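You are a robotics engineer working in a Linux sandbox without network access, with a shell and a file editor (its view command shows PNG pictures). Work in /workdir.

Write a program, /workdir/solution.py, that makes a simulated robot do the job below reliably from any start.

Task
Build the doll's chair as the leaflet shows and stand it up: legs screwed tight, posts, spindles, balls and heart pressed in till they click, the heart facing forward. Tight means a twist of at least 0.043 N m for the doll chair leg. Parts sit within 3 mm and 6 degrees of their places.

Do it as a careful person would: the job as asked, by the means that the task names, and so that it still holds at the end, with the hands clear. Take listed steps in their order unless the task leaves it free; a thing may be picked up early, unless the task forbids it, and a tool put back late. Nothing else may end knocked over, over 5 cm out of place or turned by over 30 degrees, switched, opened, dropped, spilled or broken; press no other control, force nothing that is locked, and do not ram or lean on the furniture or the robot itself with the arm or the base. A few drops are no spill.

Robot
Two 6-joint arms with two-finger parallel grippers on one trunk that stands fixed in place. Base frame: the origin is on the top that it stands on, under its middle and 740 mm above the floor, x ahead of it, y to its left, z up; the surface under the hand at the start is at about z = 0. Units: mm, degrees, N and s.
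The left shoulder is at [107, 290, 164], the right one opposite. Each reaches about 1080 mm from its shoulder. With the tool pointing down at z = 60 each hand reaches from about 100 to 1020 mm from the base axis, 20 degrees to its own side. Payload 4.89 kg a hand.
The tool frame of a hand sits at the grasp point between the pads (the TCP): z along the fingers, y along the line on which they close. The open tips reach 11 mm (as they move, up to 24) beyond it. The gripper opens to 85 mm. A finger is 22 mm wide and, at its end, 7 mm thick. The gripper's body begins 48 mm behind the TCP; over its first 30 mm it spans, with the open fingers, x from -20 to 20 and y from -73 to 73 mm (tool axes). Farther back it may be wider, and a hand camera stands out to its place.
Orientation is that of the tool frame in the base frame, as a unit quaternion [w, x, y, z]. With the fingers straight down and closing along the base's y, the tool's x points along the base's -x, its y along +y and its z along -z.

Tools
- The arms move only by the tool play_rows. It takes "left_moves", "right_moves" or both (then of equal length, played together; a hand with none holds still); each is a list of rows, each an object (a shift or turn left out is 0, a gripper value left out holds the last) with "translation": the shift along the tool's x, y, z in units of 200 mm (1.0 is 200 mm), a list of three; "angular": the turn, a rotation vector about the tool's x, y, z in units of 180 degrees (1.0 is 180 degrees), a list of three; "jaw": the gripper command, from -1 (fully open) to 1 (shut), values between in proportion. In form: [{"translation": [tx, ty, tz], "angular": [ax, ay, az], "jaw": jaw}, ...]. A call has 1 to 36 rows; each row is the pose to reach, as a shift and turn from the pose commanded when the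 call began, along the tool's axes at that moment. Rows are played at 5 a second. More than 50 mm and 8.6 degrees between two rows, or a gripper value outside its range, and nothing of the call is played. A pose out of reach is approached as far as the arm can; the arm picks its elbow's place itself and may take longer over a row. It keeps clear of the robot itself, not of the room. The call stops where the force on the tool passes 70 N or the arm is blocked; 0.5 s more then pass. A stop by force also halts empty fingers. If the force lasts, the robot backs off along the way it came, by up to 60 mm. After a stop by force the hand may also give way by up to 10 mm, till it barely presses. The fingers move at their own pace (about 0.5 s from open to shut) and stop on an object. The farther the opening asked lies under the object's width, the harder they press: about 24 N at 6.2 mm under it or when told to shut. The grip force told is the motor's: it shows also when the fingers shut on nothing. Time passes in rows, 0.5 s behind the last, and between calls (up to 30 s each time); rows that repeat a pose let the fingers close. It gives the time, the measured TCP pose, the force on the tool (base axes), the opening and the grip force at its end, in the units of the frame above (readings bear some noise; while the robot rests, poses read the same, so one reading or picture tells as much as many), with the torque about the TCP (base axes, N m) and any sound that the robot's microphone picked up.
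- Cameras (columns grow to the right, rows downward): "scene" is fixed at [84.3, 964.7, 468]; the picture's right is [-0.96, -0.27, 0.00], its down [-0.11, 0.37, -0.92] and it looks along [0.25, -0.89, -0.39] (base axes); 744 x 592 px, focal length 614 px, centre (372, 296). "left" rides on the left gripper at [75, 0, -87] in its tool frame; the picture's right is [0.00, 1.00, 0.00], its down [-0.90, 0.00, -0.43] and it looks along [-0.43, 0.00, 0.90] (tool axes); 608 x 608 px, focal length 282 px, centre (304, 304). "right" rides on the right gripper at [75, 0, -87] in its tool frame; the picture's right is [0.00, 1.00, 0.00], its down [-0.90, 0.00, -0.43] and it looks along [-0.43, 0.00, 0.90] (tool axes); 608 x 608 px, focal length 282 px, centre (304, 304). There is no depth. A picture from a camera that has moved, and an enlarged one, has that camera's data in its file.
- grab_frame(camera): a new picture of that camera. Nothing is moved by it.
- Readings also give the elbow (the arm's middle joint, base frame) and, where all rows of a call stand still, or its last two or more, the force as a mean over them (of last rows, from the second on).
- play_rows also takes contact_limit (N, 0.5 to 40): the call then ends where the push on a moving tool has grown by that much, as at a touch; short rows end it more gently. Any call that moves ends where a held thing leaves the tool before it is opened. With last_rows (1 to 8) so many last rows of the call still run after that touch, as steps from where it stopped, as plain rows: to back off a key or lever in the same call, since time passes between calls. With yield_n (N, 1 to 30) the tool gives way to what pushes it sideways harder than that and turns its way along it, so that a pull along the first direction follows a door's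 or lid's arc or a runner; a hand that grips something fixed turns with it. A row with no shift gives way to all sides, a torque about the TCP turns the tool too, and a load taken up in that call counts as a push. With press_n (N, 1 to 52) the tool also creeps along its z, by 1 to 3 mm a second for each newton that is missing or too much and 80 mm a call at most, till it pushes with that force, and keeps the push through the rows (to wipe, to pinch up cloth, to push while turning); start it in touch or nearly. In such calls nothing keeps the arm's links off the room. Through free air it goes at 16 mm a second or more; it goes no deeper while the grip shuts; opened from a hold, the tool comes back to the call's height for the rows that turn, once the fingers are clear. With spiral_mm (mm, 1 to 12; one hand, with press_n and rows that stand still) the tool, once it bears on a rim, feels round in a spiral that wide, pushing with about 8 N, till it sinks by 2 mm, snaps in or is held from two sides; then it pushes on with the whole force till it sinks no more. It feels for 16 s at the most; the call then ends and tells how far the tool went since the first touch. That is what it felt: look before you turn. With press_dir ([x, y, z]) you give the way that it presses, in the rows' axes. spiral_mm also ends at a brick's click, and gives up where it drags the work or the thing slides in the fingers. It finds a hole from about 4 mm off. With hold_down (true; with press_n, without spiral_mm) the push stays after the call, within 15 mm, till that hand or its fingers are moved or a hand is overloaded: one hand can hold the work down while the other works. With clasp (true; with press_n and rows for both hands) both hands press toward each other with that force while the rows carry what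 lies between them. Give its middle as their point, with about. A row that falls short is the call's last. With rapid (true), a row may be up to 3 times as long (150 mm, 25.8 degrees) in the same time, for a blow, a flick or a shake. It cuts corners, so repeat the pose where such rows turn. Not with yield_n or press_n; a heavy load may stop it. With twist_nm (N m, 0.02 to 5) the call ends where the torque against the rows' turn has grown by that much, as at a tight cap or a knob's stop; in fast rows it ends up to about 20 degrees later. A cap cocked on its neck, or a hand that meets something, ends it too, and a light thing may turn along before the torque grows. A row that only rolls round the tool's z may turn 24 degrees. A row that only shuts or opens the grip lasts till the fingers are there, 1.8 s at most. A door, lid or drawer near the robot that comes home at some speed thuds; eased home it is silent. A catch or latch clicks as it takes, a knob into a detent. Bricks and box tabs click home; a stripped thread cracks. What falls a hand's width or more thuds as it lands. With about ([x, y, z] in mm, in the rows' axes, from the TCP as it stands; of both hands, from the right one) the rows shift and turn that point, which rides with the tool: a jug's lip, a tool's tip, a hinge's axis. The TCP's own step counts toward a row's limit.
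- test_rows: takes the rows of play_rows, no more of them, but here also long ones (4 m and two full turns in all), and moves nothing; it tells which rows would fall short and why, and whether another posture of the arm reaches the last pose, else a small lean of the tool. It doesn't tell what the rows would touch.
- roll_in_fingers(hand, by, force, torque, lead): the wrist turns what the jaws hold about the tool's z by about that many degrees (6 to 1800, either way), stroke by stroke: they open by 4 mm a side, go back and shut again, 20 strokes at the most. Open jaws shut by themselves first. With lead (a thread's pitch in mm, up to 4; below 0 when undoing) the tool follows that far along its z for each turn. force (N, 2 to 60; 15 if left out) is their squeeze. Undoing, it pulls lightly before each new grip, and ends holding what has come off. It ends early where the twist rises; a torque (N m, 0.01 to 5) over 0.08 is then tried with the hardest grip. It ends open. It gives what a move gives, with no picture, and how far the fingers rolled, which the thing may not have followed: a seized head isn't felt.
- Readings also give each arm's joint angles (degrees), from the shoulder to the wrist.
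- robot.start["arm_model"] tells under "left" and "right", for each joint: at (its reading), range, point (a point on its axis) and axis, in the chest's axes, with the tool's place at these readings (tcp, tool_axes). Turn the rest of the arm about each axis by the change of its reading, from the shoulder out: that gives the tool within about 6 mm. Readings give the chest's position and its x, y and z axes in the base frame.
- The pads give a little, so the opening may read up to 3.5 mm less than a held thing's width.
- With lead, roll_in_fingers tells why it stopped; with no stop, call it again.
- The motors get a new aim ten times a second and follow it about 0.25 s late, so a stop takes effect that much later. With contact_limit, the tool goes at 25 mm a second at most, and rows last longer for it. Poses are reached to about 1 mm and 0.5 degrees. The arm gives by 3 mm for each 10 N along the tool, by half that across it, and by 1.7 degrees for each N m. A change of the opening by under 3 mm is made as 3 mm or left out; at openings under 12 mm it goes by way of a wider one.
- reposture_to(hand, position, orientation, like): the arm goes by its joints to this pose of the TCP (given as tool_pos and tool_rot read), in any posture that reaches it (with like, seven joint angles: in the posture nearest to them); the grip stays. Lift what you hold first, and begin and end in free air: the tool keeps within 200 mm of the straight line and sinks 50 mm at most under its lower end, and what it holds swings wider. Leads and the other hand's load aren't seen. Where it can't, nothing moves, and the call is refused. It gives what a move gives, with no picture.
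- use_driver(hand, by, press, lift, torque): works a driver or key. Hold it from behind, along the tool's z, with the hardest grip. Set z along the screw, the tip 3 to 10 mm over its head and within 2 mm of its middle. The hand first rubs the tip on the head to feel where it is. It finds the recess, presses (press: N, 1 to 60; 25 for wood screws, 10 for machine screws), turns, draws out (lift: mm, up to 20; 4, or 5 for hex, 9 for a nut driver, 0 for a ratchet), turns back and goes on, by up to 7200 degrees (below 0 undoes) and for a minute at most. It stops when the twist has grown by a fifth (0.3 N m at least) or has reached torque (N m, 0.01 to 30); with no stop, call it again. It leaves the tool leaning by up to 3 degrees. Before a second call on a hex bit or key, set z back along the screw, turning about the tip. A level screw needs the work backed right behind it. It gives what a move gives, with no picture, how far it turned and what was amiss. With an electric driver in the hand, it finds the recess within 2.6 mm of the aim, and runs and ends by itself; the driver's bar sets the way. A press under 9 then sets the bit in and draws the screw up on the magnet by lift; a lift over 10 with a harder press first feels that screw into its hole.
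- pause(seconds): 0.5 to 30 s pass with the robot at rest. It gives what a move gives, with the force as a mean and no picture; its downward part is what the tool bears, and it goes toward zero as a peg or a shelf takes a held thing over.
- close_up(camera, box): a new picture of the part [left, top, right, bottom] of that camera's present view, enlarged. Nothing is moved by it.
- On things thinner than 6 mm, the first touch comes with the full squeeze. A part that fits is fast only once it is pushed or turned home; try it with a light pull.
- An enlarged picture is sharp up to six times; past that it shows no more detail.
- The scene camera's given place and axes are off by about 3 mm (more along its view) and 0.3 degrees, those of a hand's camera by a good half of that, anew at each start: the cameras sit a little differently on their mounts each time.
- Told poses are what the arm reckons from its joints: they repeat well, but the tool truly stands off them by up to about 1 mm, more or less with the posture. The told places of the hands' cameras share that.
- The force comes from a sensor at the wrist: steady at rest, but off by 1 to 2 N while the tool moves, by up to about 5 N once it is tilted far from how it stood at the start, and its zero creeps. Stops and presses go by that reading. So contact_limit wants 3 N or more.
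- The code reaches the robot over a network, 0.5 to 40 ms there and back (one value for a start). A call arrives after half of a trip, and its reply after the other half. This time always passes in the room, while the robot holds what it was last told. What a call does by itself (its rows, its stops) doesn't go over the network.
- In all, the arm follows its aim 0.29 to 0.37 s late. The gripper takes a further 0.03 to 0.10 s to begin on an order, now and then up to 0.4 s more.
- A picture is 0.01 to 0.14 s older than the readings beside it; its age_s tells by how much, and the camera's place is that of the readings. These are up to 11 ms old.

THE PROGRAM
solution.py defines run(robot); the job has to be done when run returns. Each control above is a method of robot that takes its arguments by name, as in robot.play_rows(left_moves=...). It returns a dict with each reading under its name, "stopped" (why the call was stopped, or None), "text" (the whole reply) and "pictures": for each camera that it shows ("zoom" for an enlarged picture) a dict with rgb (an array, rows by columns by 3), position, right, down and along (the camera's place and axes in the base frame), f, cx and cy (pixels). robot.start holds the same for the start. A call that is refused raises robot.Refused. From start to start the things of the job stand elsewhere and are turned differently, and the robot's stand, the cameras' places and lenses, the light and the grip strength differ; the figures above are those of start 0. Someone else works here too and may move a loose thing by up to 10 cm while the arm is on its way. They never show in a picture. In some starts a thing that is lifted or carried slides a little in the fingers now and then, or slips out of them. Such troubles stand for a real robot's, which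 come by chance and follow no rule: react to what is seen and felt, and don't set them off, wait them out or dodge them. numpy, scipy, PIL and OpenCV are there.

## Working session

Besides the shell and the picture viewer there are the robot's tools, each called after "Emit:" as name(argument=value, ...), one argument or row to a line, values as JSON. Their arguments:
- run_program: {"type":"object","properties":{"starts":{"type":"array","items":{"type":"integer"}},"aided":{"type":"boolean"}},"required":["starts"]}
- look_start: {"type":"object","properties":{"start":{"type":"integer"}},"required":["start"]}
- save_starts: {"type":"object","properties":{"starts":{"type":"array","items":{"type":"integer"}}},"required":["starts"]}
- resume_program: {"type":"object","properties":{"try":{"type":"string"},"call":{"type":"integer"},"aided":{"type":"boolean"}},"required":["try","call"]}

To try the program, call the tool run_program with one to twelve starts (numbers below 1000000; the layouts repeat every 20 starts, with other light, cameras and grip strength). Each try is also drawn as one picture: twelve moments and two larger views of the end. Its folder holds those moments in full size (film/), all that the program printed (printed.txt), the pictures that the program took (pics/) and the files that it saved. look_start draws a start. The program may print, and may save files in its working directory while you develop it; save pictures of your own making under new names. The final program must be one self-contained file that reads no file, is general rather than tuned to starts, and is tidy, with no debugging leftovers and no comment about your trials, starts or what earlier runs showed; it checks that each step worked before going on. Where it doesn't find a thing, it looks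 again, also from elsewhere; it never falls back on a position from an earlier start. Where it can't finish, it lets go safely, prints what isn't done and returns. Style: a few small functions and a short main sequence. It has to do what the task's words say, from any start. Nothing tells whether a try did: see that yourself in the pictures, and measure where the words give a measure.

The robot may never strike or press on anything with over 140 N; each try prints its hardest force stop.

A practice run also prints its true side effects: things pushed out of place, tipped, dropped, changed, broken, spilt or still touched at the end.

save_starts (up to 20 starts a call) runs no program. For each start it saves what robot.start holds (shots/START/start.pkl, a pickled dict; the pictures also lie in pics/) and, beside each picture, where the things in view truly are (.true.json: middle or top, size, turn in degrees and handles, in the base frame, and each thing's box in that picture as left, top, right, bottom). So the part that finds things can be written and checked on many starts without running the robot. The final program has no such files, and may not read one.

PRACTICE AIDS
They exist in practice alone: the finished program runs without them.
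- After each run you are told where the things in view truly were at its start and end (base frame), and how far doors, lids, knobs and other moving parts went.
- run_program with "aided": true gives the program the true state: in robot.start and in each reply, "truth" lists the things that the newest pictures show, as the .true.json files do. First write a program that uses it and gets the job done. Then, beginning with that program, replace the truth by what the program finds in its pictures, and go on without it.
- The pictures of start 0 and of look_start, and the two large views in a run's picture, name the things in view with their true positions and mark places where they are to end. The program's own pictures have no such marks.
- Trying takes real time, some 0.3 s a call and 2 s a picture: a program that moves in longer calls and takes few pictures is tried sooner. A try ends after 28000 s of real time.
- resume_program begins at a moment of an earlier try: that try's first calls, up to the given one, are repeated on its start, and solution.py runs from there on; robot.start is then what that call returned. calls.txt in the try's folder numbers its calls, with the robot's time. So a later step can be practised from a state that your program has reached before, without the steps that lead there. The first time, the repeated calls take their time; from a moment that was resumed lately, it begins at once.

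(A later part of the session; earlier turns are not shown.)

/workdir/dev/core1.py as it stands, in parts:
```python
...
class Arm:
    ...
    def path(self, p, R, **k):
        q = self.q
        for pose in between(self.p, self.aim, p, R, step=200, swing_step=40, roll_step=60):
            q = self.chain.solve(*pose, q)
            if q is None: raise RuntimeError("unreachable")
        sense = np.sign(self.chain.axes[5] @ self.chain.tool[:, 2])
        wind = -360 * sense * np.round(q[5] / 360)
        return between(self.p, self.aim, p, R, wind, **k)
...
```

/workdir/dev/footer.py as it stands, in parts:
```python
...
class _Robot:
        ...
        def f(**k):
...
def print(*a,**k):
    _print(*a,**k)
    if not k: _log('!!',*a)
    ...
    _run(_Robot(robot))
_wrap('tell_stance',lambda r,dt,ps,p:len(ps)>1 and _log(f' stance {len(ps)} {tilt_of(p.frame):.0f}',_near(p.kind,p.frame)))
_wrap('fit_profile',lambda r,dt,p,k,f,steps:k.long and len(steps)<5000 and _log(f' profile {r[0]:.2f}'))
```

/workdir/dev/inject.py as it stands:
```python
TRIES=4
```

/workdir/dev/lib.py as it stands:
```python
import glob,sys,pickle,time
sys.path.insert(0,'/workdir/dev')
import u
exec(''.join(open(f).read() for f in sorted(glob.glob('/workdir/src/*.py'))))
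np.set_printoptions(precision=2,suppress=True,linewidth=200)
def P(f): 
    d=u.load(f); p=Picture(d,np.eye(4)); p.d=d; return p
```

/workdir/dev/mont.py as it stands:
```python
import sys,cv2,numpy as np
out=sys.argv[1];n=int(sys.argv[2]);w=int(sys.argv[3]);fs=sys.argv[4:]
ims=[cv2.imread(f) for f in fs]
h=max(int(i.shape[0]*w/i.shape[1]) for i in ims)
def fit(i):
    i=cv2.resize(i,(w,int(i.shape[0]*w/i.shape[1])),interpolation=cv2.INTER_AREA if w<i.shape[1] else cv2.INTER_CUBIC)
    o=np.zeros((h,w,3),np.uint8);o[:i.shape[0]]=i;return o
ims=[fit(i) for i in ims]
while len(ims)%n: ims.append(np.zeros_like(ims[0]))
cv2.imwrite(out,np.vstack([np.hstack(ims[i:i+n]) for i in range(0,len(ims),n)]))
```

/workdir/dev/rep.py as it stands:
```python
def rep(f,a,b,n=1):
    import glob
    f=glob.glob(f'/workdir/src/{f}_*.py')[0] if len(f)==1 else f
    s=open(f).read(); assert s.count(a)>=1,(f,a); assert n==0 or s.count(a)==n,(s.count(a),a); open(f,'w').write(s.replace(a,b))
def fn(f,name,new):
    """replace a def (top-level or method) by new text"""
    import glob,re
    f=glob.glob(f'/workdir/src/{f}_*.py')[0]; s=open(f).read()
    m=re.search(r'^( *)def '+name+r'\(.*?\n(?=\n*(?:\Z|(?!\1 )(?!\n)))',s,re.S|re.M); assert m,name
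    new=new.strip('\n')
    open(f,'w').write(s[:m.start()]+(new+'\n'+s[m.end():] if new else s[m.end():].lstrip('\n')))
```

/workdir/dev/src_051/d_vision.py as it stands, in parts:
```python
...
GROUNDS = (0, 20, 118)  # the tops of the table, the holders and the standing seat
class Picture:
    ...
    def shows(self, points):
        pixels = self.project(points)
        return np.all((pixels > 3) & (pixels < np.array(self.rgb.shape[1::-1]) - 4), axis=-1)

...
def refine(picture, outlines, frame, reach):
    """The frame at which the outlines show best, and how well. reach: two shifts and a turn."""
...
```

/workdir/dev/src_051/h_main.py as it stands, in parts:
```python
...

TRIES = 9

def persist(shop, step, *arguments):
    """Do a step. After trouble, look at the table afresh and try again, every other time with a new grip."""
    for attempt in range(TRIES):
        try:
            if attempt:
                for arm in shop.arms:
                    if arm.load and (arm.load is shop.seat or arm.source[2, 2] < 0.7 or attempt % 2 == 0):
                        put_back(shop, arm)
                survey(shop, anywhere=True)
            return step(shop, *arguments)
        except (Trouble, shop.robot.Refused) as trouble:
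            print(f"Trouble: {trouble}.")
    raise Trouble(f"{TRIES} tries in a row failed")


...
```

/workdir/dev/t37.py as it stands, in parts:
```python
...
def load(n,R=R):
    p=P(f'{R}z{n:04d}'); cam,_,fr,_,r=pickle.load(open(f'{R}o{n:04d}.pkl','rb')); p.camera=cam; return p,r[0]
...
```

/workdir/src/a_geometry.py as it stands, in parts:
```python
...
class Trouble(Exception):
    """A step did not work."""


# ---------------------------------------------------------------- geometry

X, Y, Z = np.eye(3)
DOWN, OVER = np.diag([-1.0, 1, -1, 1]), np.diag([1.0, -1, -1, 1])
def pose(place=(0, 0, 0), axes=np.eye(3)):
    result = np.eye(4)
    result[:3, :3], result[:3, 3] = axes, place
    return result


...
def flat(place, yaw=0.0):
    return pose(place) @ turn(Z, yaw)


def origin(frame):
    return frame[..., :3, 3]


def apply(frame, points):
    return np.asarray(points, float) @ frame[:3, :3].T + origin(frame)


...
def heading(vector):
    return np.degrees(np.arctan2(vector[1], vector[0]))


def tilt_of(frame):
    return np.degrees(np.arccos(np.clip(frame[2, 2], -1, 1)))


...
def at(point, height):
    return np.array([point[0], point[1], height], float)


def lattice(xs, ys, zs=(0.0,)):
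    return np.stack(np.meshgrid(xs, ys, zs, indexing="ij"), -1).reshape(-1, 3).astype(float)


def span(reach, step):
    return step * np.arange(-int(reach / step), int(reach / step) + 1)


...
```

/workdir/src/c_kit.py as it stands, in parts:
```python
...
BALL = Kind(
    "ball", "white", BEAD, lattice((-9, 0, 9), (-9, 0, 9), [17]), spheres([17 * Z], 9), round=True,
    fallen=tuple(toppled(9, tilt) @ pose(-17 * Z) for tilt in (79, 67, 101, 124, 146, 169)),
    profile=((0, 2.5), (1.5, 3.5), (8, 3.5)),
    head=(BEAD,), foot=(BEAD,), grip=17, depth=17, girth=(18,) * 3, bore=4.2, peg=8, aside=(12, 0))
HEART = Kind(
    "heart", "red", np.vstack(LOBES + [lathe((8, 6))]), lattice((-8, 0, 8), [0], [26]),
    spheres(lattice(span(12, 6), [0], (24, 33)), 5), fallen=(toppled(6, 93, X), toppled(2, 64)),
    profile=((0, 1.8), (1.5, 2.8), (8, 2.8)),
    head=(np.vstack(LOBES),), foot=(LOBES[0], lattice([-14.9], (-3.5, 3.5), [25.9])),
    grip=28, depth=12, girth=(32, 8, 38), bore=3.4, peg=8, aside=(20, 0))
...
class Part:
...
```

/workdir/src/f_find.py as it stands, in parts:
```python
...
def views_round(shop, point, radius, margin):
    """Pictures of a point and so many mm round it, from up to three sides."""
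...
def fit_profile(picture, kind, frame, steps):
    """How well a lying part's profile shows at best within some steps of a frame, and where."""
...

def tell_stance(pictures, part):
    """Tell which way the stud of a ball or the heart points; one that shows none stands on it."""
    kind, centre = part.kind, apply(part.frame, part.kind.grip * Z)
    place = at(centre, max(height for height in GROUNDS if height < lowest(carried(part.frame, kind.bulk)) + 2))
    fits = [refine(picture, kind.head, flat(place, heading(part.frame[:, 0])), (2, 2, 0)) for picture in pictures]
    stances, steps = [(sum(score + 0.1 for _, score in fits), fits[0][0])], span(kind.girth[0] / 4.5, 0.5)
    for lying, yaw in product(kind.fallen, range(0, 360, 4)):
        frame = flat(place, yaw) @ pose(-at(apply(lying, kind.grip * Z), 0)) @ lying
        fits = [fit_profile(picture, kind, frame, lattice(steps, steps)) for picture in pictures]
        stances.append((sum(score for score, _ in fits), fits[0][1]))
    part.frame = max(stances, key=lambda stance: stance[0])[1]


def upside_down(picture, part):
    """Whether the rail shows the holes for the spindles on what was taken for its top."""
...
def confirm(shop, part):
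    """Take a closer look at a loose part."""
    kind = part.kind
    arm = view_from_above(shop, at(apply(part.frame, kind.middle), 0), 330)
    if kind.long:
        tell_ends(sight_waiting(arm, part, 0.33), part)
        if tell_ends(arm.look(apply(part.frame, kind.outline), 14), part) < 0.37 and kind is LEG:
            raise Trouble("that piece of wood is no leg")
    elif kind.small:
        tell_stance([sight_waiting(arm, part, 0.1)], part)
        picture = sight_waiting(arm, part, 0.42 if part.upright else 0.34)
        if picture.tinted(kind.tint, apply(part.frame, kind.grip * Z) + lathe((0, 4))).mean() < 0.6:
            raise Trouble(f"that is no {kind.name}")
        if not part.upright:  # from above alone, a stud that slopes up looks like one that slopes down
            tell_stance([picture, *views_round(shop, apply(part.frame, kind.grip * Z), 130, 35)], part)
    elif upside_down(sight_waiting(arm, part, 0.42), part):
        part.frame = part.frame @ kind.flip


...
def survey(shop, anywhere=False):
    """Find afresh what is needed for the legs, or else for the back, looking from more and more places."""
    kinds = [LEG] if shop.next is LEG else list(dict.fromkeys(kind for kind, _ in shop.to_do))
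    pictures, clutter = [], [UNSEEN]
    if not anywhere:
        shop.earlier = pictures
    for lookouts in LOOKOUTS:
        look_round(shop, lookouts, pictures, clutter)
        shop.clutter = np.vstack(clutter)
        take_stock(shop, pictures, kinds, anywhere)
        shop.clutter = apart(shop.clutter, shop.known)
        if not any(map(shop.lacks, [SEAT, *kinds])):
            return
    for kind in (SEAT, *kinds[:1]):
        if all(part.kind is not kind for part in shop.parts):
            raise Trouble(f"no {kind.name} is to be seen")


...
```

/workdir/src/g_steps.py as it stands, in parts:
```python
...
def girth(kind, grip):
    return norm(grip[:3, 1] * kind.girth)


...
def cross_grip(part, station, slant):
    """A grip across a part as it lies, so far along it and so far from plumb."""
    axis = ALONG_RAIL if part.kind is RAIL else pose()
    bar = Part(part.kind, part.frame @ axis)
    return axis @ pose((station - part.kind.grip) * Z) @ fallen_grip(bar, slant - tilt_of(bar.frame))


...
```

```bash
cd /workdir && dev/sh 052_start77 170 70
```

```text
[2|1074] D12 [4|1078] sight approach l ball NONE s=0.04 d=[ 8.2 -2.1 0. ] at [470.3 2. 0. ] err=[ 26.3 -75. -0. ] tilt=169
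[4|1078] !! Trouble: the ball is not where it was.
[39|1162] sight confirm r ball s=0.69 d=[ 0.3 -2.1 0. ] at [444.3 77.9 0. ] err=[0.3 0.9 0. ] tilt=169
[40|1162] sight confirm r ball s=0.73 d=[ 0.2 0.2 -0. ] at [443.3 74.6 25.7] err=[ 0.2 -0.1 -0.1] tilt=169
[46|1173] stance 4 169 err=[ 0.3 -0.1 -0.1] tilt=169
[46|1173] lying ball [443.7 74.5 25.7] [0.05, 0.19, -0.98] err=[ 0.3 -0.1 -0.1] tilt=169
[49|1185] sight confirm r heart s=0.47 d=[ 0.1 0. -0. ] at [369.7 177.1 20. ] err=[ 0.7 1.1 20. ] dyaw=0.6 tilt=0
[49|1185] survey 116s 284 seat [322 14]; leg [195 259]; spin [ 394 -164]; knob [456 271]; ball [203 369]; ball [444 74]; hear [370 177]
[73|1231] D13 [75|1239] sight approach r ball s=0.76 d=[ 0.1 0.4 -0. ] at [443.3 74.4 25.7] err=[-0.1 -0.2 -0.1] tilt=169
[79|1246] hold right [443.7 74.5 25.7] [ 0. 0.2 -1. ] grip [-9.5 0. 1.2] [0.5 0. 0.9]
[82|1249] ['travel', 'put_back'] ['heard: thud', 'stopped in row 10 (right hand): the held thing left the tool; the commanded pose is now the measured one']
[82|1252] !! Trouble: the ball slipped out of the fingers.
[218|1532] sight confirm l heart s=0.54 d=[ 0.7 -0.2 1.3] at [347.6 168.5 22. ] err=[-5.4 -1.5 11.3] dyaw=-2.6 tilt=0
[224|1545] stance 4 0 err=[ 0.3 -0.3 0. ] dyaw=-2.6 tilt=0
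[343|1852] sight confirm r heart s=0.50 d=[ 0.2 -0. 0. ] at [368.6 176.7 20. ] err=[-0.4 0.7 20. ] dyaw=-0.3 tilt=0
[399|1992] stance 4 146 err=[-246. 554.7 4.3] tilt=79
[399|1992] lying ball [ 87.1 613. 23.1] [0.45, -0.33, -0.83] err=[-246. 554.7 4.3] tilt=79
[403|2011] sight confirm r heart s=0.50 d=[0. 0. 0.] at [368.5 176.8 20. ] err=[-0.5 0.8 20. ] dyaw=-0.3 tilt=0
[403|2011] survey 816s 916 seat [322 15]; leg [197 260]; spin [ 394 -165]; knob [456 273]; ball [ 87 613]; hear [369 177]
[407|2032] sight approach l ball s=0.21 d=[-9.2 11.6 6.2] at [102.9 615.9 23.1] err=[-230.2 557.6 4.3] tilt=79
[412|2041] !! Trouble: the fingers missed the ball.
[569|2343] sight confirm r heart s=0.50 d=[ 0.1 0. -0. ] at [368.9 176.6 20. ] err=[-0.1 0.6 20. ] dyaw=-0.3 tilt=0
[683|2622] sight confirm r heart s=0.50 d=[0. 0. 0.] at [368.5 176.6 20. ] err=[-0.5 0.6 20. ] dyaw=-0.7 tilt=0
[785|2882] sight confirm l heart s=0.51 d=[-0.1 -0. 0. ] at [370.2 175. 20. ] err=[ 1.2 -1. 20. ] dyaw=-0.4 tilt=0
[785|2882] !! Trouble: no ball is to be seen.
[933|3166] sight confirm r heart s=0.51 d=[-0. -0. 0.] at [368.5 176.6 20. ] err=[-0.5 0.6 20. ] dyaw=-0.2 tilt=0
[1035|3424] sight confirm r heart s=0.52 d=[ 0.1 -0. -0. ] at [368.6 176.6 20. ] err=[-0.4 0.6 20. ] dyaw=-0.4 tilt=0
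[1083|3541] stance 4 101 err=[-212.4 553.6 1.8] tilt=79
[1083|3541] lying ball [139.2 609.4 12.2] [-0.97, -0.14, -0.19] err=[-212.4 553.6 1.8] tilt=79
[1087|3560] sight confirm r heart s=0.53 d=[0. 0.1 0. ] at [367.9 176.6 20. ] err=[-1.1 0.6 20. ] dyaw=-0.9 tilt=0
[1087|3560] survey 704s 804 seat [322 15]; leg [198 261]; spin [ 394 -165]; knob [456 273]; ball [139 609]; hear [368 177]
[1090|3574] sight approach l ball s=0.28 d=[ 1.9 1.4 -9.6] at [149.1 609.4 12.2] err=[-202.5 553.6 1.8] tilt=79
[1095|3583] !! Trouble: the fingers missed the ball.
[1095|3583] !! Stopped: 4 tries in a row failed. Not done: ball, heart.
```

```bash
cd /workdir && dev/mv 052 74 83; ls runs | tail -3
```

```text
[74|1238.7] r travel<approach p=[450.1,104.3,83.0] q6=-29.2 F=[0.6,0.4,-1.8] T=[-0.14,0.1,-0.01] w=31.6 g=0.1 
[76|1241.9] r take<draw_out {6} p=[445.9,83.1,39.8] q6=-30.2 F=[1.3,0.5,-1.9] T=[-0.16,0.19,-0.02] w=31.6 g=0.1 
[77|1244.2] r touch<take {3} p=[445.5,83.4,26.0] q6=-30.1 F=[0.7,0.4,-0.9] T=[-0.11,0.12,0.01] w=31.6 g=0.2 STOP
[78|1245.5] r take p=[445.7,83.2,26.7] q6=-30.2 F=[0.4,0.0,-1.6] T=[-0.07,0.08,0.01] w=31.6 g=0.0 
[79|1246.5] r grasp<take p=[445.7,83.2,26.7] q6=-30.2 F=[0.7,0.1,-2.0] T=[-0.11,0.13,0.0] w=17.7 g=34.9 
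[80|1247.9] r lift<draw_out p=[445.8,83.2,52.0] q6=-30.2 F=[0.7,0.6,-2.3] T=[-0.18,0.12,-0.02] w=17.7 g=34.6 held err=[-0. -0.6 -0.5] dyaw=0.0 tilt=166
[81|1249.0] r lift<draw_out p=[446.3,84.1,51.8] q6=-30.1 F=[0.6,0.5,-2.3] T=[-0.18,0.11,-0.01] w=17.7 g=34.7 held err=[ 0.5 -0.7 -0.7] dyaw=0.0 tilt=166
[82|1251.9] r travel<put_back p=[400.1,213.9,118.3] q6=39.9 F=[0.7,0.0,-2.2] T=[-0.1,0.04,-0.01] w=0.0 g=28.2 heard: thud | STOP held err=[ 60.6 154. 96.3] dyaw=0.0 tilt=81
[83|1257.1] r travel<look_round p=[279.5,-160.5,429.5] q6=26.6 F=[0.9,0.8,-1.5] T=[-0.1,0.13,0.0] w=0.0 g=28.8 
050_start77
051_start77
052_start77
```

```bash
cd /workdir && for r in 050 048 039 038; do dev/mv $r 0 2000 | grep -A1 -B2 'grasp<take' | grep 'grasp<take\|touch' | cut -c1-130; done; python3 - <<'EOF'
import sys; sys.path.insert(0,'/workdir/dev')
from lib import *
p=Part(BALL,BALL.fallen[0])
for s in (0,19,31,40,60):
    g=cross_grip(p,17,s); print(s, apply(inv(g),17*Z))
EOF
```

```text
[127|1223.7] r touch<take {3} p=[254.9,435.0,25.6] q6=-142.2 F=[0.2,0.3,-0.4] T=[0.0,0.0,0.0] w=31.6 g=0.1 STOP
[129|1226.0] r grasp<take p=[254.9,434.8,26.5] q6=-142.2 F=[0.2,0.5,-1.5] T=[-0.01,-0.02,-0.01] w=17.7 g=34.6 
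[160|1284.8] r touch<take {3} p=[354.7,34.4,143.8] q6=-115.0 F=[-0.1,0.8,0.4] T=[-0.12,0.02,0.04] w=31.6 g=0.0 STOP
[162|1287.1] r grasp<take p=[354.6,34.4,144.8] q6=-115.0 F=[0.1,0.9,0.2] T=[-0.13,0.03,0.05] w=17.3 g=35.2 
[176|1325.0] l touch<take {3} p=[210.8,-116.3,25.9] q6=-148.2 F=[-0.5,-0.5,-0.1] T=[0.08,-0.06,0.03] w=31.6 g=0.1 STOP
[178|1327.3] l grasp<take p=[211.1,-116.3,27.2] q6=-148.2 F=[-1.0,-0.9,-0.5] T=[0.12,-0.12,0.05] w=17.3 g=34.8 
[305|1343.5] l touch<take {3} p=[483.9,160.8,23.5] q6=-32.5 F=[-0.6,-0.6,0.6] T=[0.06,-0.07,0.01] w=31.9 g=0.1 STOP
[307|1345.8] l grasp<take p=[483.9,161.0,24.8] q6=-32.0 F=[-0.7,-0.6,-0.1] T=[0.1,-0.13,0.01] w=18.4 g=34.9 
[425|1615.1] l touch<take {3} p=[458.3,168.8,26.0] q6=95.7 F=[-0.1,0.6,1.2] T=[0.05,-0.02,0.04] w=31.2 g=0.2 STOP
[427|1617.8] l grasp<take p=[458.2,168.9,27.8] q6=95.7 F=[0.1,0.3,-0.5] T=[0.0,0.0,0.01] w=17.3 g=34.8 
[617|1950.2] l touch<take {3} p=[455.9,160.1,23.2] q6=-6.8 F=[0.0,-1.2,0.4] T=[0.16,-0.05,0.0] w=32.9 g=0.0 STOP
[619|1952.5] l grasp<take p=[455.9,160.1,24.5] q6=-7.3 F=[-0.3,-1.3,-0.1] T=[0.18,-0.06,0.01] w=17.3 g=34.5 
[7|949.3] r grasp<take p=[470.1,-7.3,33.7] q6=-73.3 F=[0.2,-0.1,-0.5] T=[0.03,0.03,0.01] w=17.7 g=34.4 
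[111|1188.5] r touch<take {3} p=[255.2,435.3,25.4] q6=-142.3 F=[0.2,0.1,-0.9] T=[0.03,-0.02,-0.02] w=31.6 g=0.1 STOP
[113|1190.8] r grasp<take p=[255.7,435.4,27.0] q6=-142.2 F=[0.2,0.4,-1.4] T=[0.0,-0.02,-0.02] w=17.3 g=35.2 
[135|1229.0] r grasp<take p=[239.1,1.7,292.4] q6=0.0 F=[0.6,0.6,-0.5] T=[-0.06,0.09,0.01] w=17.3 g=34.9 
[8|677.4] r grasp<take p=[436.4,-195.5,128.4] q6=-99.9 F=[-0.7,-0.4,-0.2] T=[0.06,-0.09,0.01] w=11.9 g=35.0 
[63|824.0] r grasp<take p=[399.1,-113.4,128.0] q6=90.2 F=[-0.8,-0.2,0.2] T=[0.04,-0.1,0.0] w=11.9 g=35.1 
[87|869.3] r touch<take {3} p=[445.8,-50.2,26.0] q6=123.6 F=[-0.8,0.7,0.5] T=[-0.05,-0.07,-0.05] w=25.5 g=0.2 STOP
[89|871.6] r grasp<take p=[445.7,-50.3,27.1] q6=123.6 F=[-0.2,0.3,-0.3] T=[-0.01,-0.03,-0.03] w=14.3 g=34.8 
[180|1100.4] l touch<take {3} p=[464.5,67.2,25.3] q6=88.1 F=[-1.1,-1.7,2.1] T=[0.27,-0.11,0.07] w=25.5 g=0.0 STOP
[182|1102.6] l grasp<take p=[464.5,67.4,26.4] q6=88.1 F=[-1.3,-2.1,0.4] T=[0.26,-0.13,0.07] w=11.2 g=34.2 
[245|1232.5] r grasp<take p=[237.3,1.2,225.8] q6=43.1 F=[0.7,0.8,-0.7] T=[-0.06,0.11,0.01] w=11.9 g=34.4 
[255|1248.7] r grasp<take p=[399.9,-236.6,127.8] q6=43.3 F=[0.3,0.5,-0.7] T=[-0.08,0.07,0.01] w=8.2 g=34.5 
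[279|1289.7] r grasp<take p=[417.8,-154.7,128.6] q6=-5.4 F=[0.2,1.2,-0.4] T=[-0.07,0.08,0.02] w=8.2 g=34.6 
[302|1329.3] r grasp<take p=[381.8,-195.3,127.7] q6=50.4 F=[0.6,0.3,-0.7] T=[-0.05,0.1,0.01] w=8.2 g=34.4 
[325|1370.4] r grasp<take p=[363.5,-154.5,127.8] q6=57.5 F=[0.7,0.4,-1.0] T=[-0.06,0.12,0.01] w=8.2 g=35.2 
[348|1409.6] r grasp<take p=[345.1,-113.7,127.6] q6=3.6 F=[0.1,0.4,-0.9] T=[-0.06,0.04,0.01] w=8.2 g=34.9 
[373|1451.8] r grasp<take p=[168.3,37.9,27.2] q6=34.9 F=[0.7,0.7,-0.8] T=[-0.16,0.14,0.02] w=16.0 g=34.5 
[397|1501.2] r grasp<take p=[470.7,-7.7,34.4] q6=-73.4 F=[0.8,0.9,-0.8] T=[-0.12,0.12,0.01] w=17.7 g=34.8 
[439|1591.4] r grasp<take p=[203.3,366.6,34.7] q6=-50.1 F=[1.2,0.4,-0.3] T=[-0.05,0.17,0.02] w=17.7 g=34.9 
[462|1629.9] r grasp<take p=[442.6,-8.5,39.1] q6=-92.4 F=[2.4,0.5,11.3] T=[0.01,0.22,0.02] w=0.0 g=25.1 
[463|1631.3] r grasp<take p=[442.7,-8.5,39.1] q6=-92.4 F=[1.1,1.0,-0.8] T=[-0.14,0.19,0.05] w=34.0 g=0.1 
[498|1706.2] l grasp<take p=[442.9,-8.2,32.8] q6=157.2 F=[0.2,-1.0,0.6] T=[0.12,0.01,0.0] w=18.7 g=34.8 
[580|1882.6] l grasp<take p=[446.7,7.4,39.2] q6=-136.1 F=[2.0,-1.0,10.6] T=[0.14,0.17,-0.03] w=0.0 g=24.4 
[581|1884.1] l grasp<take p=[446.8,7.3,39.5] q6=-136.1 F=[0.4,-1.0,-1.0] T=[0.14,0.08,-0.02] w=34.0 g=0.1 
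0 [ 0.  0. 15.]
19 [-0.    0.   18.33]
31 [-0.21  0.   20.15]
40 [-2.    0.   20.11]
60 [-5.12  0.   17.18]
```

```bash
cd /workdir && cat > dev/e.py <<'EOF'
from rep import *
fn('f','tell_stance','''
def tell_stance(pictures, part):
    """Tell which way the stud of a ball or the heart points, if it shows at all. Gives how well the part shows."""
    kind, centre = part.kind, apply(part.frame, part.kind.grip * Z)
    place = at(centre, max(height for height in GROUNDS if height < min(centre[2], origin(part.frame)[2]) + 8))
    fits = [refine(picture, kind.head, flat(place, heading(part.frame[:, 0])), (2, 2, 0)) for picture in pictures]
    stances, steps = [(sum(score + 0.1 for _, score in fits), fits[0][0])], span(kind.girth[0] / 4.5, 0.5)
    for lying, yaw in product(kind.fallen, range(0, 360, 4)):
        frame = flat(place, yaw) @ pose(-at(apply(lying, kind.grip * Z), 0)) @ lying
        fits = [fit_profile(picture, kind, frame, lattice(steps, steps)) for picture in pictures]
        stances.append((sum(score for score, _ in fits), fits[0][1]))
    total, part.frame = max(stances, key=lambda stance: stance[0])
    return total / len(pictures)
''')
rep('/workdir/dev/footer.py',"f' stance {len(ps)} ","f' stance {r:.2f} {len(ps)} ")
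EOF
cd dev && python3 e.py && cat > t46.py <<'EOF'
from lib import *
import os
r='/workdir/runs/052_start77'
def pic(n,corr):
    d=pickle.load(open(f'{r}/z{n:04d}.pkl','rb')); d['rgb']=cv2.imread(f'{r}/z{n:04d}.png')[:,:,::-1]; return Picture(d,corr[d['hand']=='right'])
corr=[c for _,c in pickle.load(open('/workdir/runs/051_start77/state0074.pkl','rb'))['arms']]
zs=sorted(int(f[-8:-4]) for f in glob.glob(r+'/z*.png')); fs=[]
for n in (46,224,399,1083):
    ns=[z for z in zs if z<=n][-4:]; res=pickle.load(open(f'{r}/o{ns[0]:04d}.pkl','rb'))[4]
    part=Part(HEART if n==224 else BALL,res[0]); ps=[pic(k,corr) for k in ns]; print(ns,res[1],tell_stance(ps,part),tilt_of(part.frame)); fs+=[f'{r}/z{k:04d}.png' for k in ns]
os.system('python3 mont.py m.jpg 4 300 '+' '.join(fs))
EOF
python3 t46.py
```

```text
[40, 42, 44, 46] 0.7338465307912567 0.8997584123734944 169.00000000000003
[218, 220, 222, 224] 0.5387362183672422 0.45682784066536475 64.0
[393, 395, 397, 399] 0.34423638141629564 0.3875214649803529 146.0
[1077, 1079, 1081, 1083] 0.34601242222698647 0.38023627783189873 101.0
```

View /workdir/dev/m.jpg

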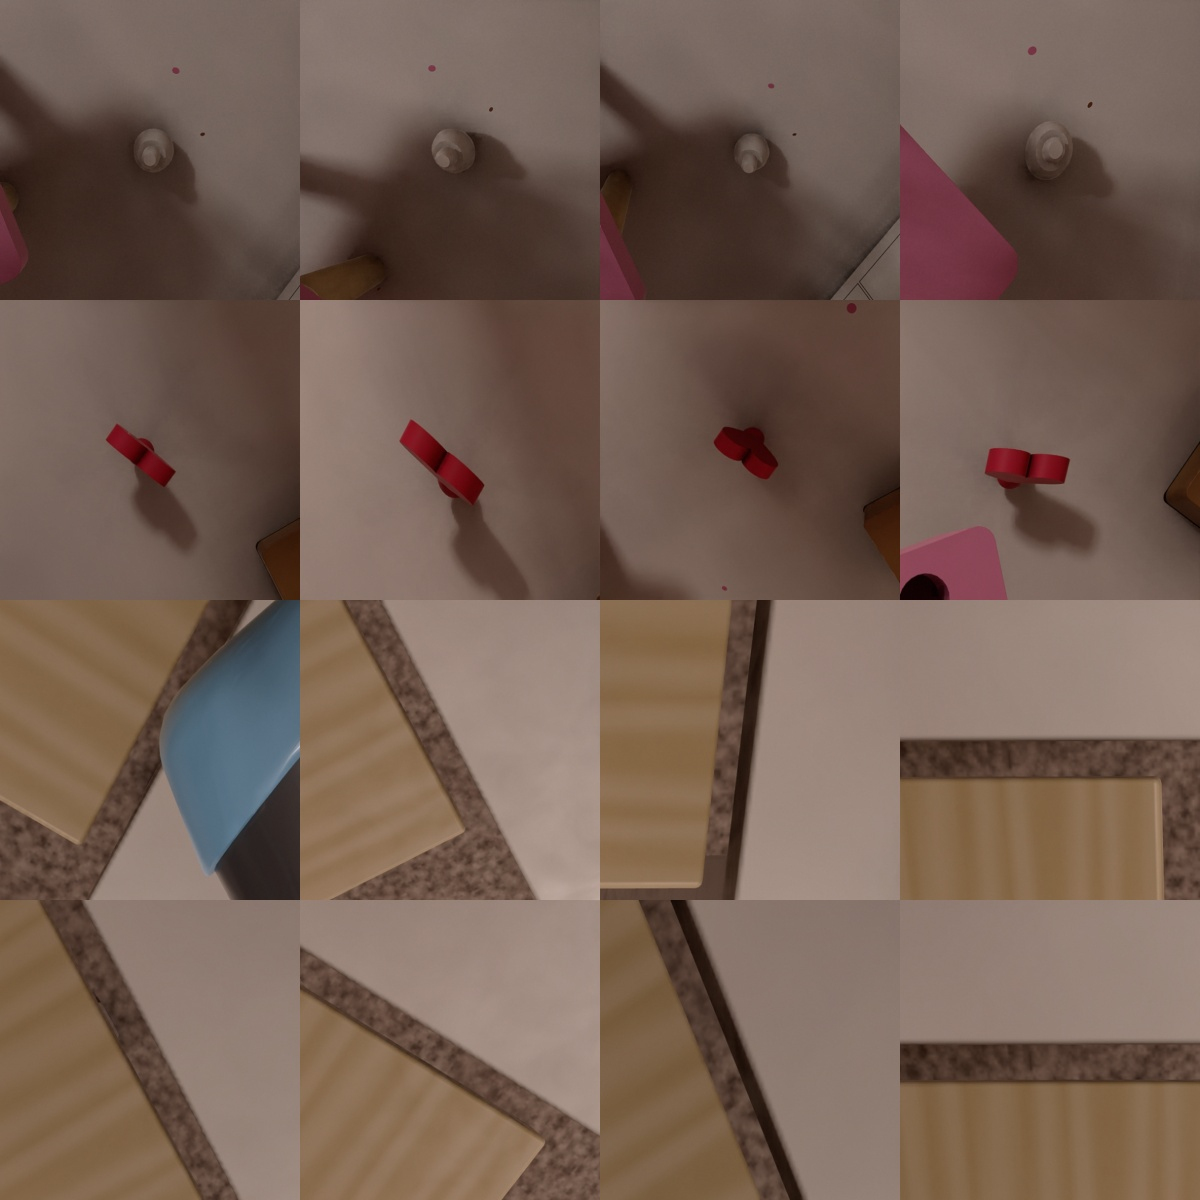

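```bash
cd /workdir && cat > dev/e.py <<'EOF'
from rep import *
rep('f','''            tell_stance([picture, *views_round(shop, apply(part.frame, kind.grip * Z), 130, 35)], part)
''','''            if tell_stance([picture, *views_round(shop, apply(part.frame, kind.grip * Z), 130, 35)], part) < 0.47:
                raise Trouble(f"from the side, that is no {kind.name}")
''')
rep('a','''    """A step did not work."""
''','''    """A step did not work."""


class Missing(Trouble):
    """A part was looked for from all sides in vain."""
''')
rep('f','raise Trouble(f"no {kind.name} is to be seen")','raise Missing(f"no {kind.name} is to be seen")')
rep('h','''    for attempt in range(TRIES):
''','''    searches = 0
    for attempt in range(TRIES):
''')
rep('h','''            print(f"Trouble: {trouble}.")
''','''            searches += isinstance(trouble, Missing)
            if searches == SEARCHES:
                raise
            print(f"Trouble: {trouble}.")
''')
rep('h','TRIES = 9','TRIES, SEARCHES = 9, 2')
EOF
cd dev && python3 e.py && cd .. && rm -f dev/inject.py && dev/mk && cd dev && timeout 300 python3 kin.py plain 0 20 7
```

```text
1896 solution.py
0 ok 16s 
7 ok 19s 
14 ok 17s 
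```

Emit:
run_program(
  starts=[313,311,300,301,302,303],
  aided=true,
)

```text
start 313: the program ran to its end; ended at 1317 s after 643 calls; force stops 0; side effects: none; picture: runs/053_start313/film.png
truly, at the start (base frame, mm): doll chair seat middle [399.0, 289.0, 9.0], turned 88.0 degrees; chair top rail middle [198.0, 209.0, 14.0], turned -154.0 degrees; doll chair leg middle [193.0, 489.0, 65.0], turned -68.0 degrees; doll chair leg middle [215.0, 434.0, 65.0], turned -68.0 degrees; doll chair leg middle [248.0, 512.0, 65.0], turned -68.0 degrees; doll chair leg middle [271.0, 457.0, 65.0], turned -68.0 degrees; chair back post middle [373.0, 52.0, 81.0], turned 94.0 degrees; chair back post middle [379.0, -38.0, 81.0], turned 94.0 degrees; chair spindle middle [376.0, 7.0, 79.0], turned 94.0 degrees; chair spindle middle [322.0, 71.0, 79.0], turned 94.0 degrees; chair spindle middle [325.0, 26.0, 79.0], turned 94.0 degrees; chair spindle middle [328.0, -19.0, 79.0], turned 94.0 degrees; chair spindle middle [331.0, -64.0, 79.0], turned 94.0 degrees; chair ball finial middle [277.0, 594.0, 13.0], turned 175.0 degrees; chair ball finial middle [359.0, 617.0, 13.0], turned -144.0 degrees; wooden heart middle [496.0, 612.0, 19.0], turned 131.0 degrees
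truly, at the end (base frame, mm): doll chair seat middle [402.0, 260.0, 109.0], turned 92.0 degrees; chair top rail middle [347.0, 258.0, 252.0], turned 91.0 degrees; doll chair leg middle [449.0, 316.0, 55.0], turned -119.0 degrees; doll chair leg middle [374.0, 204.0, 55.0], turned -103.0 degrees; doll chair leg middle [452.0, 206.0, 55.0], turned -59.0 degrees; doll chair leg middle [371.0, 314.0, 55.0], turned -75.0 degrees; chair back post middle [345.0, 321.0, 179.0], turned 93.0 degrees; chair back post middle [349.0, 195.0, 179.0], turned 93.0 degrees; chair spindle middle [346.0, 300.0, 177.0], turned 137.0 degrees; chair spindle middle [348.0, 216.0, 177.0], turned 108.0 degrees; chair spindle middle [347.0, 279.0, 177.0], turned 167.0 degrees; chair spindle middle [348.0, 237.0, 177.0], turned 123.0 degrees; chair spindle middle [347.0, 258.0, 177.0], turned 137.0 degrees; chair ball finial middle [346.0, 321.0, 271.0], turned 85.0 degrees; chair ball finial middle [349.0, 195.0, 271.0], turned 132.0 degrees; wooden heart middle [347.0, 258.0, 277.0], turned 91.0 degrees
The chair is built.

start 311: the program ran to its end; ended at 1229 s after 630 calls; force stops 0; side effects: none; picture: runs/053_start311/film.png
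truly, at the start (base frame, mm): doll chair seat middle [361.0, 58.0, 9.0], turned 93.0 degrees; chair top rail middle [434.0, -155.0, 14.0], turned 86.0 degrees; doll chair leg middle [326.0, 347.0, 65.0], turned -104.0 degrees; doll chair leg middle [312.0, 289.0, 65.0], turned -104.0 degrees; doll chair leg middle [384.0, 333.0, 65.0], turned -104.0 degrees; doll chair leg middle [370.0, 275.0, 65.0], turned -104.0 degrees; chair back post middle [289.0, -131.0, 81.0], turned 67.0 degrees; chair back post middle [253.0, -214.0, 81.0], turned 67.0 degrees; chair spindle middle [271.0, -173.0, 79.0], turned 67.0 degrees; chair spindle middle [252.0, -91.0, 79.0], turned 67.0 degrees; chair spindle middle [234.0, -132.0, 79.0], turned 67.0 degrees; chair spindle middle [216.0, -174.0, 79.0], turned 67.0 degrees; chair spindle middle [198.0, -215.0, 79.0], turned 67.0 degrees; chair ball finial middle [413.0, 169.0, 13.0], turned 68.0 degrees; chair ball finial middle [199.0, 168.0, 13.0], turned -30.0 degrees; wooden heart middle [508.0, 229.0, 19.0], turned 158.0 degrees
truly, at the end (base frame, mm): doll chair seat middle [344.0, 41.0, 109.0], turned 82.0 degrees; chair top rail middle [289.0, 48.0, 252.0], turned 82.0 degrees; doll chair leg middle [384.0, -20.0, 55.0], turned -27.0 degrees; doll chair leg middle [307.0, -9.0, 55.0], turned -58.0 degrees; chair back post middle [281.0, -14.0, 179.0], turned 82.0 degrees; chair back post middle [298.0, 111.0, 179.0], turned 83.0 degrees; chair spindle middle [289.0, 49.0, 177.0], turned 67.0 degrees; chair spindle middle [295.0, 90.0, 177.0], turned 38.0 degrees; chair spindle middle [292.0, 70.0, 177.0], turned 53.0 degrees; chair spindle middle [286.0, 28.0, 177.0], turned 97.0 degrees; chair spindle middle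 [284.0, 7.0, 177.0], turned 82.0 degrees; chair ball finial middle [298.0, 111.0, 271.0], turned 44.0 degrees; chair ball finial middle [281.0, -14.0, 271.0], turned -53.0 degrees; wooden heart middle [289.0, 48.0, 278.0], turned 82.0 degrees
The chair is built.

start 300: the program ran to its end; ended at 1200 s after 623 calls; force stops 0; side effects: none; picture: runs/053_start300/film.png
truly, at the start (base frame, mm): doll chair seat middle [283.0, 86.0, 9.0], turned 98.0 degrees; chair top rail middle [395.0, 41.0, 14.0], turned -82.0 degrees; doll chair leg middle [211.0, 329.0, 65.0], turned -96.0 degrees; doll chair leg middle [205.0, 269.0, 65.0], turned -96.0 degrees; doll chair leg middle [271.0, 323.0, 65.0], turned -96.0 degrees; doll chair leg middle [264.0, 263.0, 65.0], turned -96.0 degrees; chair back post middle [327.0, -76.0, 81.0], turned 92.0 degrees; chair back post middle [330.0, -166.0, 81.0], turned 92.0 degrees; chair spindle middle [329.0, -121.0, 79.0], turned 92.0 degrees; chair spindle middle [276.0, -55.0, 79.0], turned 92.0 degrees; chair spindle middle [278.0, -100.0, 79.0], turned 92.0 degrees; chair spindle middle [280.0, -145.0, 79.0], turned 92.0 degrees; chair spindle middle [281.0, -190.0, 79.0], turned 92.0 degrees; chair ball finial middle [358.0, 330.0, 13.0], turned 128.0 degrees; chair ball finial middle [141.0, 147.0, 13.0], turned -81.0 degrees; wooden heart middle [327.0, 470.0, 19.0], turned -178.0 degrees
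truly, at the end (base frame, mm): doll chair seat middle [271.0, 115.0, 109.0], turned 58.0 degrees; chair top rail middle [224.0, 144.0, 252.0], turned -121.0 degrees; doll chair leg middle [216.0, 84.0, 55.0], turned -76.0 degrees; chair back post middle [191.0, 90.0, 179.0], turned 59.0 degrees; chair back post middle [257.0, 197.0, 179.0], turned 61.0 degrees; chair spindle middle [213.0, 126.0, 177.0], turned 133.0 degrees; chair spindle middle [235.0, 162.0, 177.0], turned 88.0 degrees; chair spindle middle [224.0, 144.0, 177.0], turned 89.0 degrees; chair spindle middle [202.0, 108.0, 177.0], turned 89.0 degrees; chair ball finial middle [257.0, 198.0, 271.0], turned -173.0 degrees; chair ball finial middle [191.0, 91.0, 271.0], turned -21.0 degrees; wooden heart middle [224.0, 144.0, 277.0], turned 59.0 degrees
The chair is built.

start 301: the program ran to its end; ended at 1219 s after 629 calls; force stops 0; side effects: none; picture: runs/053_start301/film.png
truly, at the start (base frame, mm): doll chair seat middle [341.0, 111.0, 9.0], turned 96.0 degrees; chair top rail middle [434.0, -68.0, 14.0], turned -80.0 degrees; doll chair leg middle [209.0, 304.0, 65.0], turned -78.0 degrees; doll chair leg middle [221.0, 245.0, 65.0], turned -78.0 degrees; doll chair leg middle [267.0, 316.0, 65.0], turned -78.0 degrees; doll chair leg middle [280.0, 258.0, 65.0], turned -78.0 degrees; chair back post middle [353.0, -70.0, 81.0], turned 55.0 degrees; chair back post middle [301.0, -144.0, 81.0], turned 55.0 degrees; chair spindle middle [327.0, -107.0, 79.0], turned 55.0 degrees; chair spindle middle [325.0, -23.0, 79.0], turned 55.0 degrees; chair spindle middle [299.0, -60.0, 79.0], turned 55.0 degrees; chair spindle middle [273.0, -97.0, 79.0], turned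 55.0 degrees; chair spindle middle [248.0, -134.0, 79.0], turned 55.0 degrees; chair ball finial middle [359.0, 321.0, 13.0], turned 176.0 degrees; chair ball finial middle [453.0, 140.0, 13.0], turned 35.0 degrees; wooden heart middle [200.0, 96.0, 19.0], turned -75.0 degrees
truly, at the end (base frame, mm): doll chair seat middle [172.0, -61.0, 109.0], turned 54.0 degrees; chair top rail middle [127.0, -28.0, 252.0], turned -126.0 degrees; doll chair leg middle [178.0, -133.0, 55.0], turned -112.0 degrees; doll chair leg middle [115.0, -87.0, 55.0], turned -82.0 degrees; doll chair leg middle [180.0, 1.0, 55.0], turned -113.0 degrees; chair back post middle [165.0, 23.0, 179.0], turned 29.0 degrees; chair back post middle [90.0, -79.0, 179.0], turned 53.0 degrees; chair spindle middle [152.0, 6.0, 177.0], turned 85.0 degrees; chair spindle middle [102.0, -62.0, 177.0], turned 40.0 degrees; chair spindle middle [115.0, -45.0, 177.0], turned 39.0 degrees; chair spindle middle [140.0, -11.0, 177.0], turned 85.0 degrees; chair spindle middle [127.0, -28.0, 177.0], turned 25.0 degrees; chair ball finial middle [90.0, -79.0, 271.0], turned 49.0 degrees; chair ball finial middle [164.0, 22.0, 271.0], turned -60.0 degrees; wooden heart middle [127.0, -28.0, 277.0], turned -125.0 degrees
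The chair is built.

start 302: the program ran to its end; ended at 1214 s after 630 calls; force stops 0; side effects: none; picture: runs/053_start302/film.png
truly, at the start (base frame, mm): doll chair seat middle [346.0, 37.0, 9.0], turned 98.0 degrees; chair top rail middle [468.0, 26.0, 14.0], turned -83.0 degrees; doll chair leg middle [172.0, 265.0, 65.0], turned -95.0 degrees; doll chair leg middle [167.0, 206.0, 65.0], turned -95.0 degrees; doll chair leg middle [232.0, 261.0, 65.0], turned -95.0 degrees; doll chair leg middle [227.0, 201.0, 65.0], turned -95.0 degrees; chair back post middle [388.0, -207.0, 81.0], turned 76.0 degrees; chair back post middle [366.0, -295.0, 81.0], turned 76.0 degrees; chair spindle middle [377.0, -251.0, 79.0], turned 76.0 degrees; chair spindle middle [345.0, -173.0, 79.0], turned 76.0 degrees; chair spindle middle [334.0, -217.0, 79.0], turned 76.0 degrees; chair spindle middle [323.0, -254.0, 79.0], turned 75.0 degrees; chair spindle middle [312.0, -304.0, 79.0], turned 76.0 degrees; chair ball finial middle [545.0, 292.0, 13.0], turned -70.0 degrees; chair ball finial middle [328.0, 321.0, 13.0], turned 97.0 degrees; wooden heart middle [401.0, -114.0, 19.0], turned -30.0 degrees
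truly, at the end (base frame, mm): doll chair seat middle [320.0, 41.0, 109.0], turned 80.0 degrees; chair top rail middle [266.0, 51.0, 252.0], turned -100.0 degrees; doll chair leg middle [357.0, -22.0, 55.0], turned -85.0 degrees; chair back post middle [254.0, -11.0, 179.0], turned 79.0 degrees; chair back post middle [277.0, 113.0, 179.0], turned 95.0 degrees; chair spindle middle [273.0, 92.0, 177.0], turned 129.0 degrees; chair spindle middle [266.0, 51.0, 177.0], turned 115.0 degrees; chair spindle middle [269.0, 71.0, 177.0], turned 69.0 degrees; chair spindle middle [262.0, 30.0, 177.0], turned 112.0 degrees; chair spindle middle [258.0, 9.0, 177.0], turned 124.0 degrees; chair ball finial middle [277.0, 113.0, 271.0], turned -142.0 degrees; chair ball finial middle [255.0, -11.0, 271.0], turned 39.0 degrees; wooden heart middle [266.0, 51.0, 278.0], turned -101.0 degrees
The chair is built.

start 303: the program ran to its end; ended at 1796 s after 958 calls; force stops 0; side effects: none; picture: runs/053_start303/film.png
truly, at the start (base frame, mm): doll chair seat middle [398.0, 85.0, 9.0], turned 105.0 degrees; chair top rail middle [442.0, -100.0, 14.0], turned -114.0 degrees; doll chair leg middle [295.0, 306.0, 65.0], turned -114.0 degrees; doll chair leg middle [271.0, 251.0, 65.0], turned -114.0 degrees; doll chair leg middle [350.0, 281.0, 65.0], turned -114.0 degrees; doll chair leg middle [325.0, 227.0, 65.0], turned -114.0 degrees; chair back post middle [214.0, -125.0, 81.0], turned 112.0 degrees; chair back post middle [247.0, -208.0, 81.0], turned 112.0 degrees; chair spindle middle [230.0, -167.0, 79.0], turned 112.0 degrees; chair spindle middle [159.0, -122.0, 79.0], turned 112.0 degrees; chair spindle middle [175.0, -164.0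, 79.0], turned 112.0 degrees; chair spindle middle [192.0, -206.0, 79.0], turned 112.0 degrees; chair spindle middle [209.0, -248.0, 79.0], turned 112.0 degrees; chair ball finial middle [277.0, 397.0, 13.0], turned -155.0 degrees; chair ball finial middle [194.0, 142.0, 13.0], turned 76.0 degrees; wooden heart middle [186.0, 285.0, 19.0], turned 99.0 degrees
truly, at the end (base frame, mm): doll chair seat middle [395.0, 92.0, 109.0], turned 93.0 degrees; chair top rail middle [340.0, 90.0, 252.0], turned -88.0 degrees; doll chair leg middle [362.0, 146.0, 55.0], turned -13.0 degrees; doll chair leg middle [367.0, 36.0, 55.0], turned -19.0 degrees; doll chair leg middle [440.0, 149.0, 55.0], turned -28.0 degrees; doll chair leg middle [445.0, 39.0, 55.0], turned -28.0 degrees; chair back post middle [343.0, 27.0, 179.0], turned 93.0 degrees; chair back post middle [337.0, 153.0, 179.0], turned 94.0 degrees; chair spindle middle [338.0, 132.0, 177.0], turned 138.0 degrees; chair spindle middle [340.0, 90.0, 177.0], turned 108.0 degrees; chair spindle middle [339.0, 111.0, 177.0], turned 78.0 degrees; chair spindle middle [342.0, 48.0, 177.0], turned 124.0 degrees; chair spindle middle [341.0, 69.0, 177.0], turned 154.0 degrees; chair ball finial middle [338.0, 153.0, 271.0], turned 134.0 degrees; chair ball finial middle [343.0, 27.0, 271.0], turned 79.0 degrees; wooden heart middle [340.0, 90.0, 278.0], turned 93.0 degrees
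Trouble: the seat slipped out of the fingers.
Trouble: the heart did not find its hole.
Trouble: the heart did not find its hole.
The chair is built.
```

```bash
cd /workdir && for r in runs/053_*; do echo == $r; dev/sh ${r#runs/} 130 14 | grep -v 'misfit\|calibrated\|survey\|underside'; done
```

```text
== runs/053_start300
[324|648] stand 5s [270. 115. 109.] 60 -1.0
[344|708] D4 [371|760] D5 [395|800] D6 [419|843] D7 [445|888] D8 [469|930] D9 [493|972] D10 [516|1012] D11 [541|1066] D12 [566|1107] D13 [590|1147] D14 [600|1166] sight load l heart s=0.63 d=[-0.1 -0.8 0. ] at [237. 159.3 328.1] err=[ 0.1 -0.8 0.1] dyaw=-0.5 tilt=2
[606|1176] sight load l heart s=0.59 d=[ 0.3 0.6 -0. ] at [234.2 161.4 275.6] err=[-0.8 0.2 -0.4] dyaw=-0.1 tilt=2
[616|1192] D15 [619|1194] sight check_chair l top rail s=0.66 d=[ 0.4 -0.1 0. ] at [224.9 144.6 238. ] err=[0.9 0.6 0. ] dyaw=-0.2 tilt=0
[620|1194] sight check_chair l ball s=0.80 d=[0.2 0. 0. ] at [192.1 90.6 258. ] err=[ 1.1 -0.4 0. ] tilt=0
[621|1194] sight check_chair l ball s=0.72 d=[-0.4 0. 0. ] at [257.1 197.8 258. ] err=[ 0.1 -0.2 0. ] tilt=0
[622|1194] sight check_chair l heart s=0.62 d=[ 0. -0.1 0. ] at [224.8 144.2 258. ] err=[0.8 0.2 0. ] dyaw=-0.2 tilt=0

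== runs/053_start301
[61|136] sight load l leg s=0.54 d=[ 0.2 0. -0. ] at [361. 57.1 27.7] err=[-2. -0.8 -0.3] tilt=180
[327|652] stand 27s [170. -60. 109.] 50 1.0
[347|726] D4 [371|769] D5 [395|810] D6 [420|853] D7 [445|896] D8 [470|943] D9 [494|984] D10 [518|1025] D11 [543|1076] D12 [569|1122] D13 [584|1151] sight line_up l seat s=0.79 d=[-0.1 0. 0. ] at [169.9 -60.1 109. ] err=[-2.1 -0.1 -0. ] dyaw=0.7 tilt=0
[595|1166] D14 [605|1183] sight load l heart s=0.58 d=[-1.6 -1.6 -0. ] at [114.9 -44. 328.3] err=[-0.2 1.9 3.3] dyaw=-0.9 tilt=1
[622|1210] D15 [625|1213] sight check_chair l top rail s=0.57 d=[-0.1 -0. 0. ] at [126.2 -28. 238. ] err=[-0.8 0. -0. ] dyaw=-0.3 tilt=0
[626|1213] sight check_chair l ball s=0.73 d=[-0.1 0.1 0. ] at [ 88.8 -78.7 258. ] err=[-1.2 0.3 -0. ] tilt=0
[627|1213] sight check_chair l ball s=0.74 d=[-0. -0. 0.] at [163.5 22.9 258. ] err=[-0.5 0.9 -0. ] tilt=0

== runs/053_start302
[329|656] stand 12s [320. 40. 109.] 80 1.0
[349|717] D4 [374|767] D5 [398|806] D6 [422|849] D7 [424|854] sight approach r spindle s=0.28 d=[-2.9 9.3 -1.3] at [ 332.7 -265.9 10.1] err=[ 4.2 -2.7 -0.7] tilt=6
[446|891] D8 [470|932] D9 [494|974] D10 [519|1018] D11 [544|1067] D12 [571|1115] D13 [595|1154] D14 [607|1179] sight load r heart s=0.56 d=[-0.3 1.5 -0. ] at [268.6 73.1 329.2] err=[-1.4 -0.8 0.2] dyaw=0.6 tilt=2
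[613|1190] sight load r heart s=0.48 d=[ 0.2 0.4 -0. ] at [267.3 69.8 275.8] err=[-1.6 -0.1 -0.2] dyaw=0.6 tilt=2
[623|1204] D15 [626|1207] sight check_chair r top rail s=0.64 d=[0.1 0. 0. ] at [264.8 51.4 238. ] err=[-1.2 0.4 -0. ] dyaw=-0.1 tilt=0
[627|1207] sight check_chair r ball s=0.74 d=[0.1 0.1 0. ] at [253.7 -10.7 258. ] err=[-1.3 0.3 -0. ] tilt=0
[628|1207] sight check_chair r ball s=0.72 d=[-0.7 -0.2 0. ] at [275.8 112.6 258. ] err=[-1.2 -0.4 -0. ] tilt=0

== runs/053_start303
[325|654] stand 31s [395. 90. 109.] 90 1.0
[341|718] ['roll', 'stand_up'] ['heard: thud', 'stopped in row 24 (left hand): the held thing left the tool; the commanded pose is
[341|723] !! Trouble: the seat slipped out of the fingers.
[378|811] stand 21s [395. 90. 109.] 90 -1.0
[398|885] D4 [423|934] D5 [447|975] D6 [471|1018] D7 [495|1061] D8 [519|1104] D9 [543|1148] D10 [567|1192] D11 [591|1242] D12 [617|1288] D13 [617|1288] grip 0s left ball [277.9 397.2 0. ] lean 12

== runs/053_start311
[113|239] D1 [173|354] D2 [182|369] sight load l leg NONE s=0.26 d=[ 3. 0.4 -0. ] at [396.4 131.1 152.4] err=[ 1.8 1.9 -0.6] tilt=180
[329|667] stand 11s [345. 40. 109.] 80 1.0
[350|734] D4 [377|786] D5 [401|826] D6 [427|871] D7 [451|914] D8 [475|956] D9 [498|997] D10 [522|1041] D11 [546|1091] D12 [572|1137] D13 [597|1178] D14 [623|1221] D15 [626|1223] sight check_chair l top rail s=0.50 d=[-0.3 -0. 0. ] at [289.4 48.1 238. ] err=[0.4 0.1 0. ] dyaw=0.2 tilt=0
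[627|1223] sight check_chair l ball s=0.69 d=[0.2 0.1 0. ] at [280.8 -13.7 258. ] err=[-0.2 0.3 0. ] tilt=0
[628|1223] sight check_chair l ball s=0.78 d=[-0. -0. 0.] at [297.9 110.8 258. ] err=[-0.1 -0.2 0. ] tilt=0
[629|1223] sight check_chair l heart s=0.80 d=[0. 0. 0.] at [289.3 48.5 258. ] err=[ 0.3 0.5 -1. ] dyaw=0.2 tilt=0
[629|1223] !! The chair is built.

== runs/053_start313
[49|122] sight approach r leg s=0.63 d=[ 1.4 -4.4 -0. ] at [217.4 434.7 10. ] err=[ 2.4 0.7 -0. ] tilt=180
[107|233] D1 [168|360] D2 [168|360] grip 1s left leg [272.5 453.1 10. ] lean 12
[229|474] D3 [229|474] grip 1s right leg [194. 485.5 10. ] lean 12
[232|487] sight approach r leg s=0.48 d=[ 1.8 -4.1 0. ] at [195.1 489.8 10. ] err=[2.1 0.8 0. ] tilt=180
[245|510] sight load r leg s=0.46 d=[ 0. -0.4 -0. ] at [343.5 355.1 27.8] err=[ 0.2 0. -0.2] tilt=178
[334|708] sight confirm r ball s=0.75 d=[ 3. -1.7 0. ] at [ 491. -393.7 0. ] err=[ 214. -987.7 0. ] tilt=0
[335|708] sight confirm r ball s=0.87 d=[ 0. -0. -0.] at [ 493.4 -396. 25.7] err=[ 214.4 -988.5 -0.1] tilt=0
```

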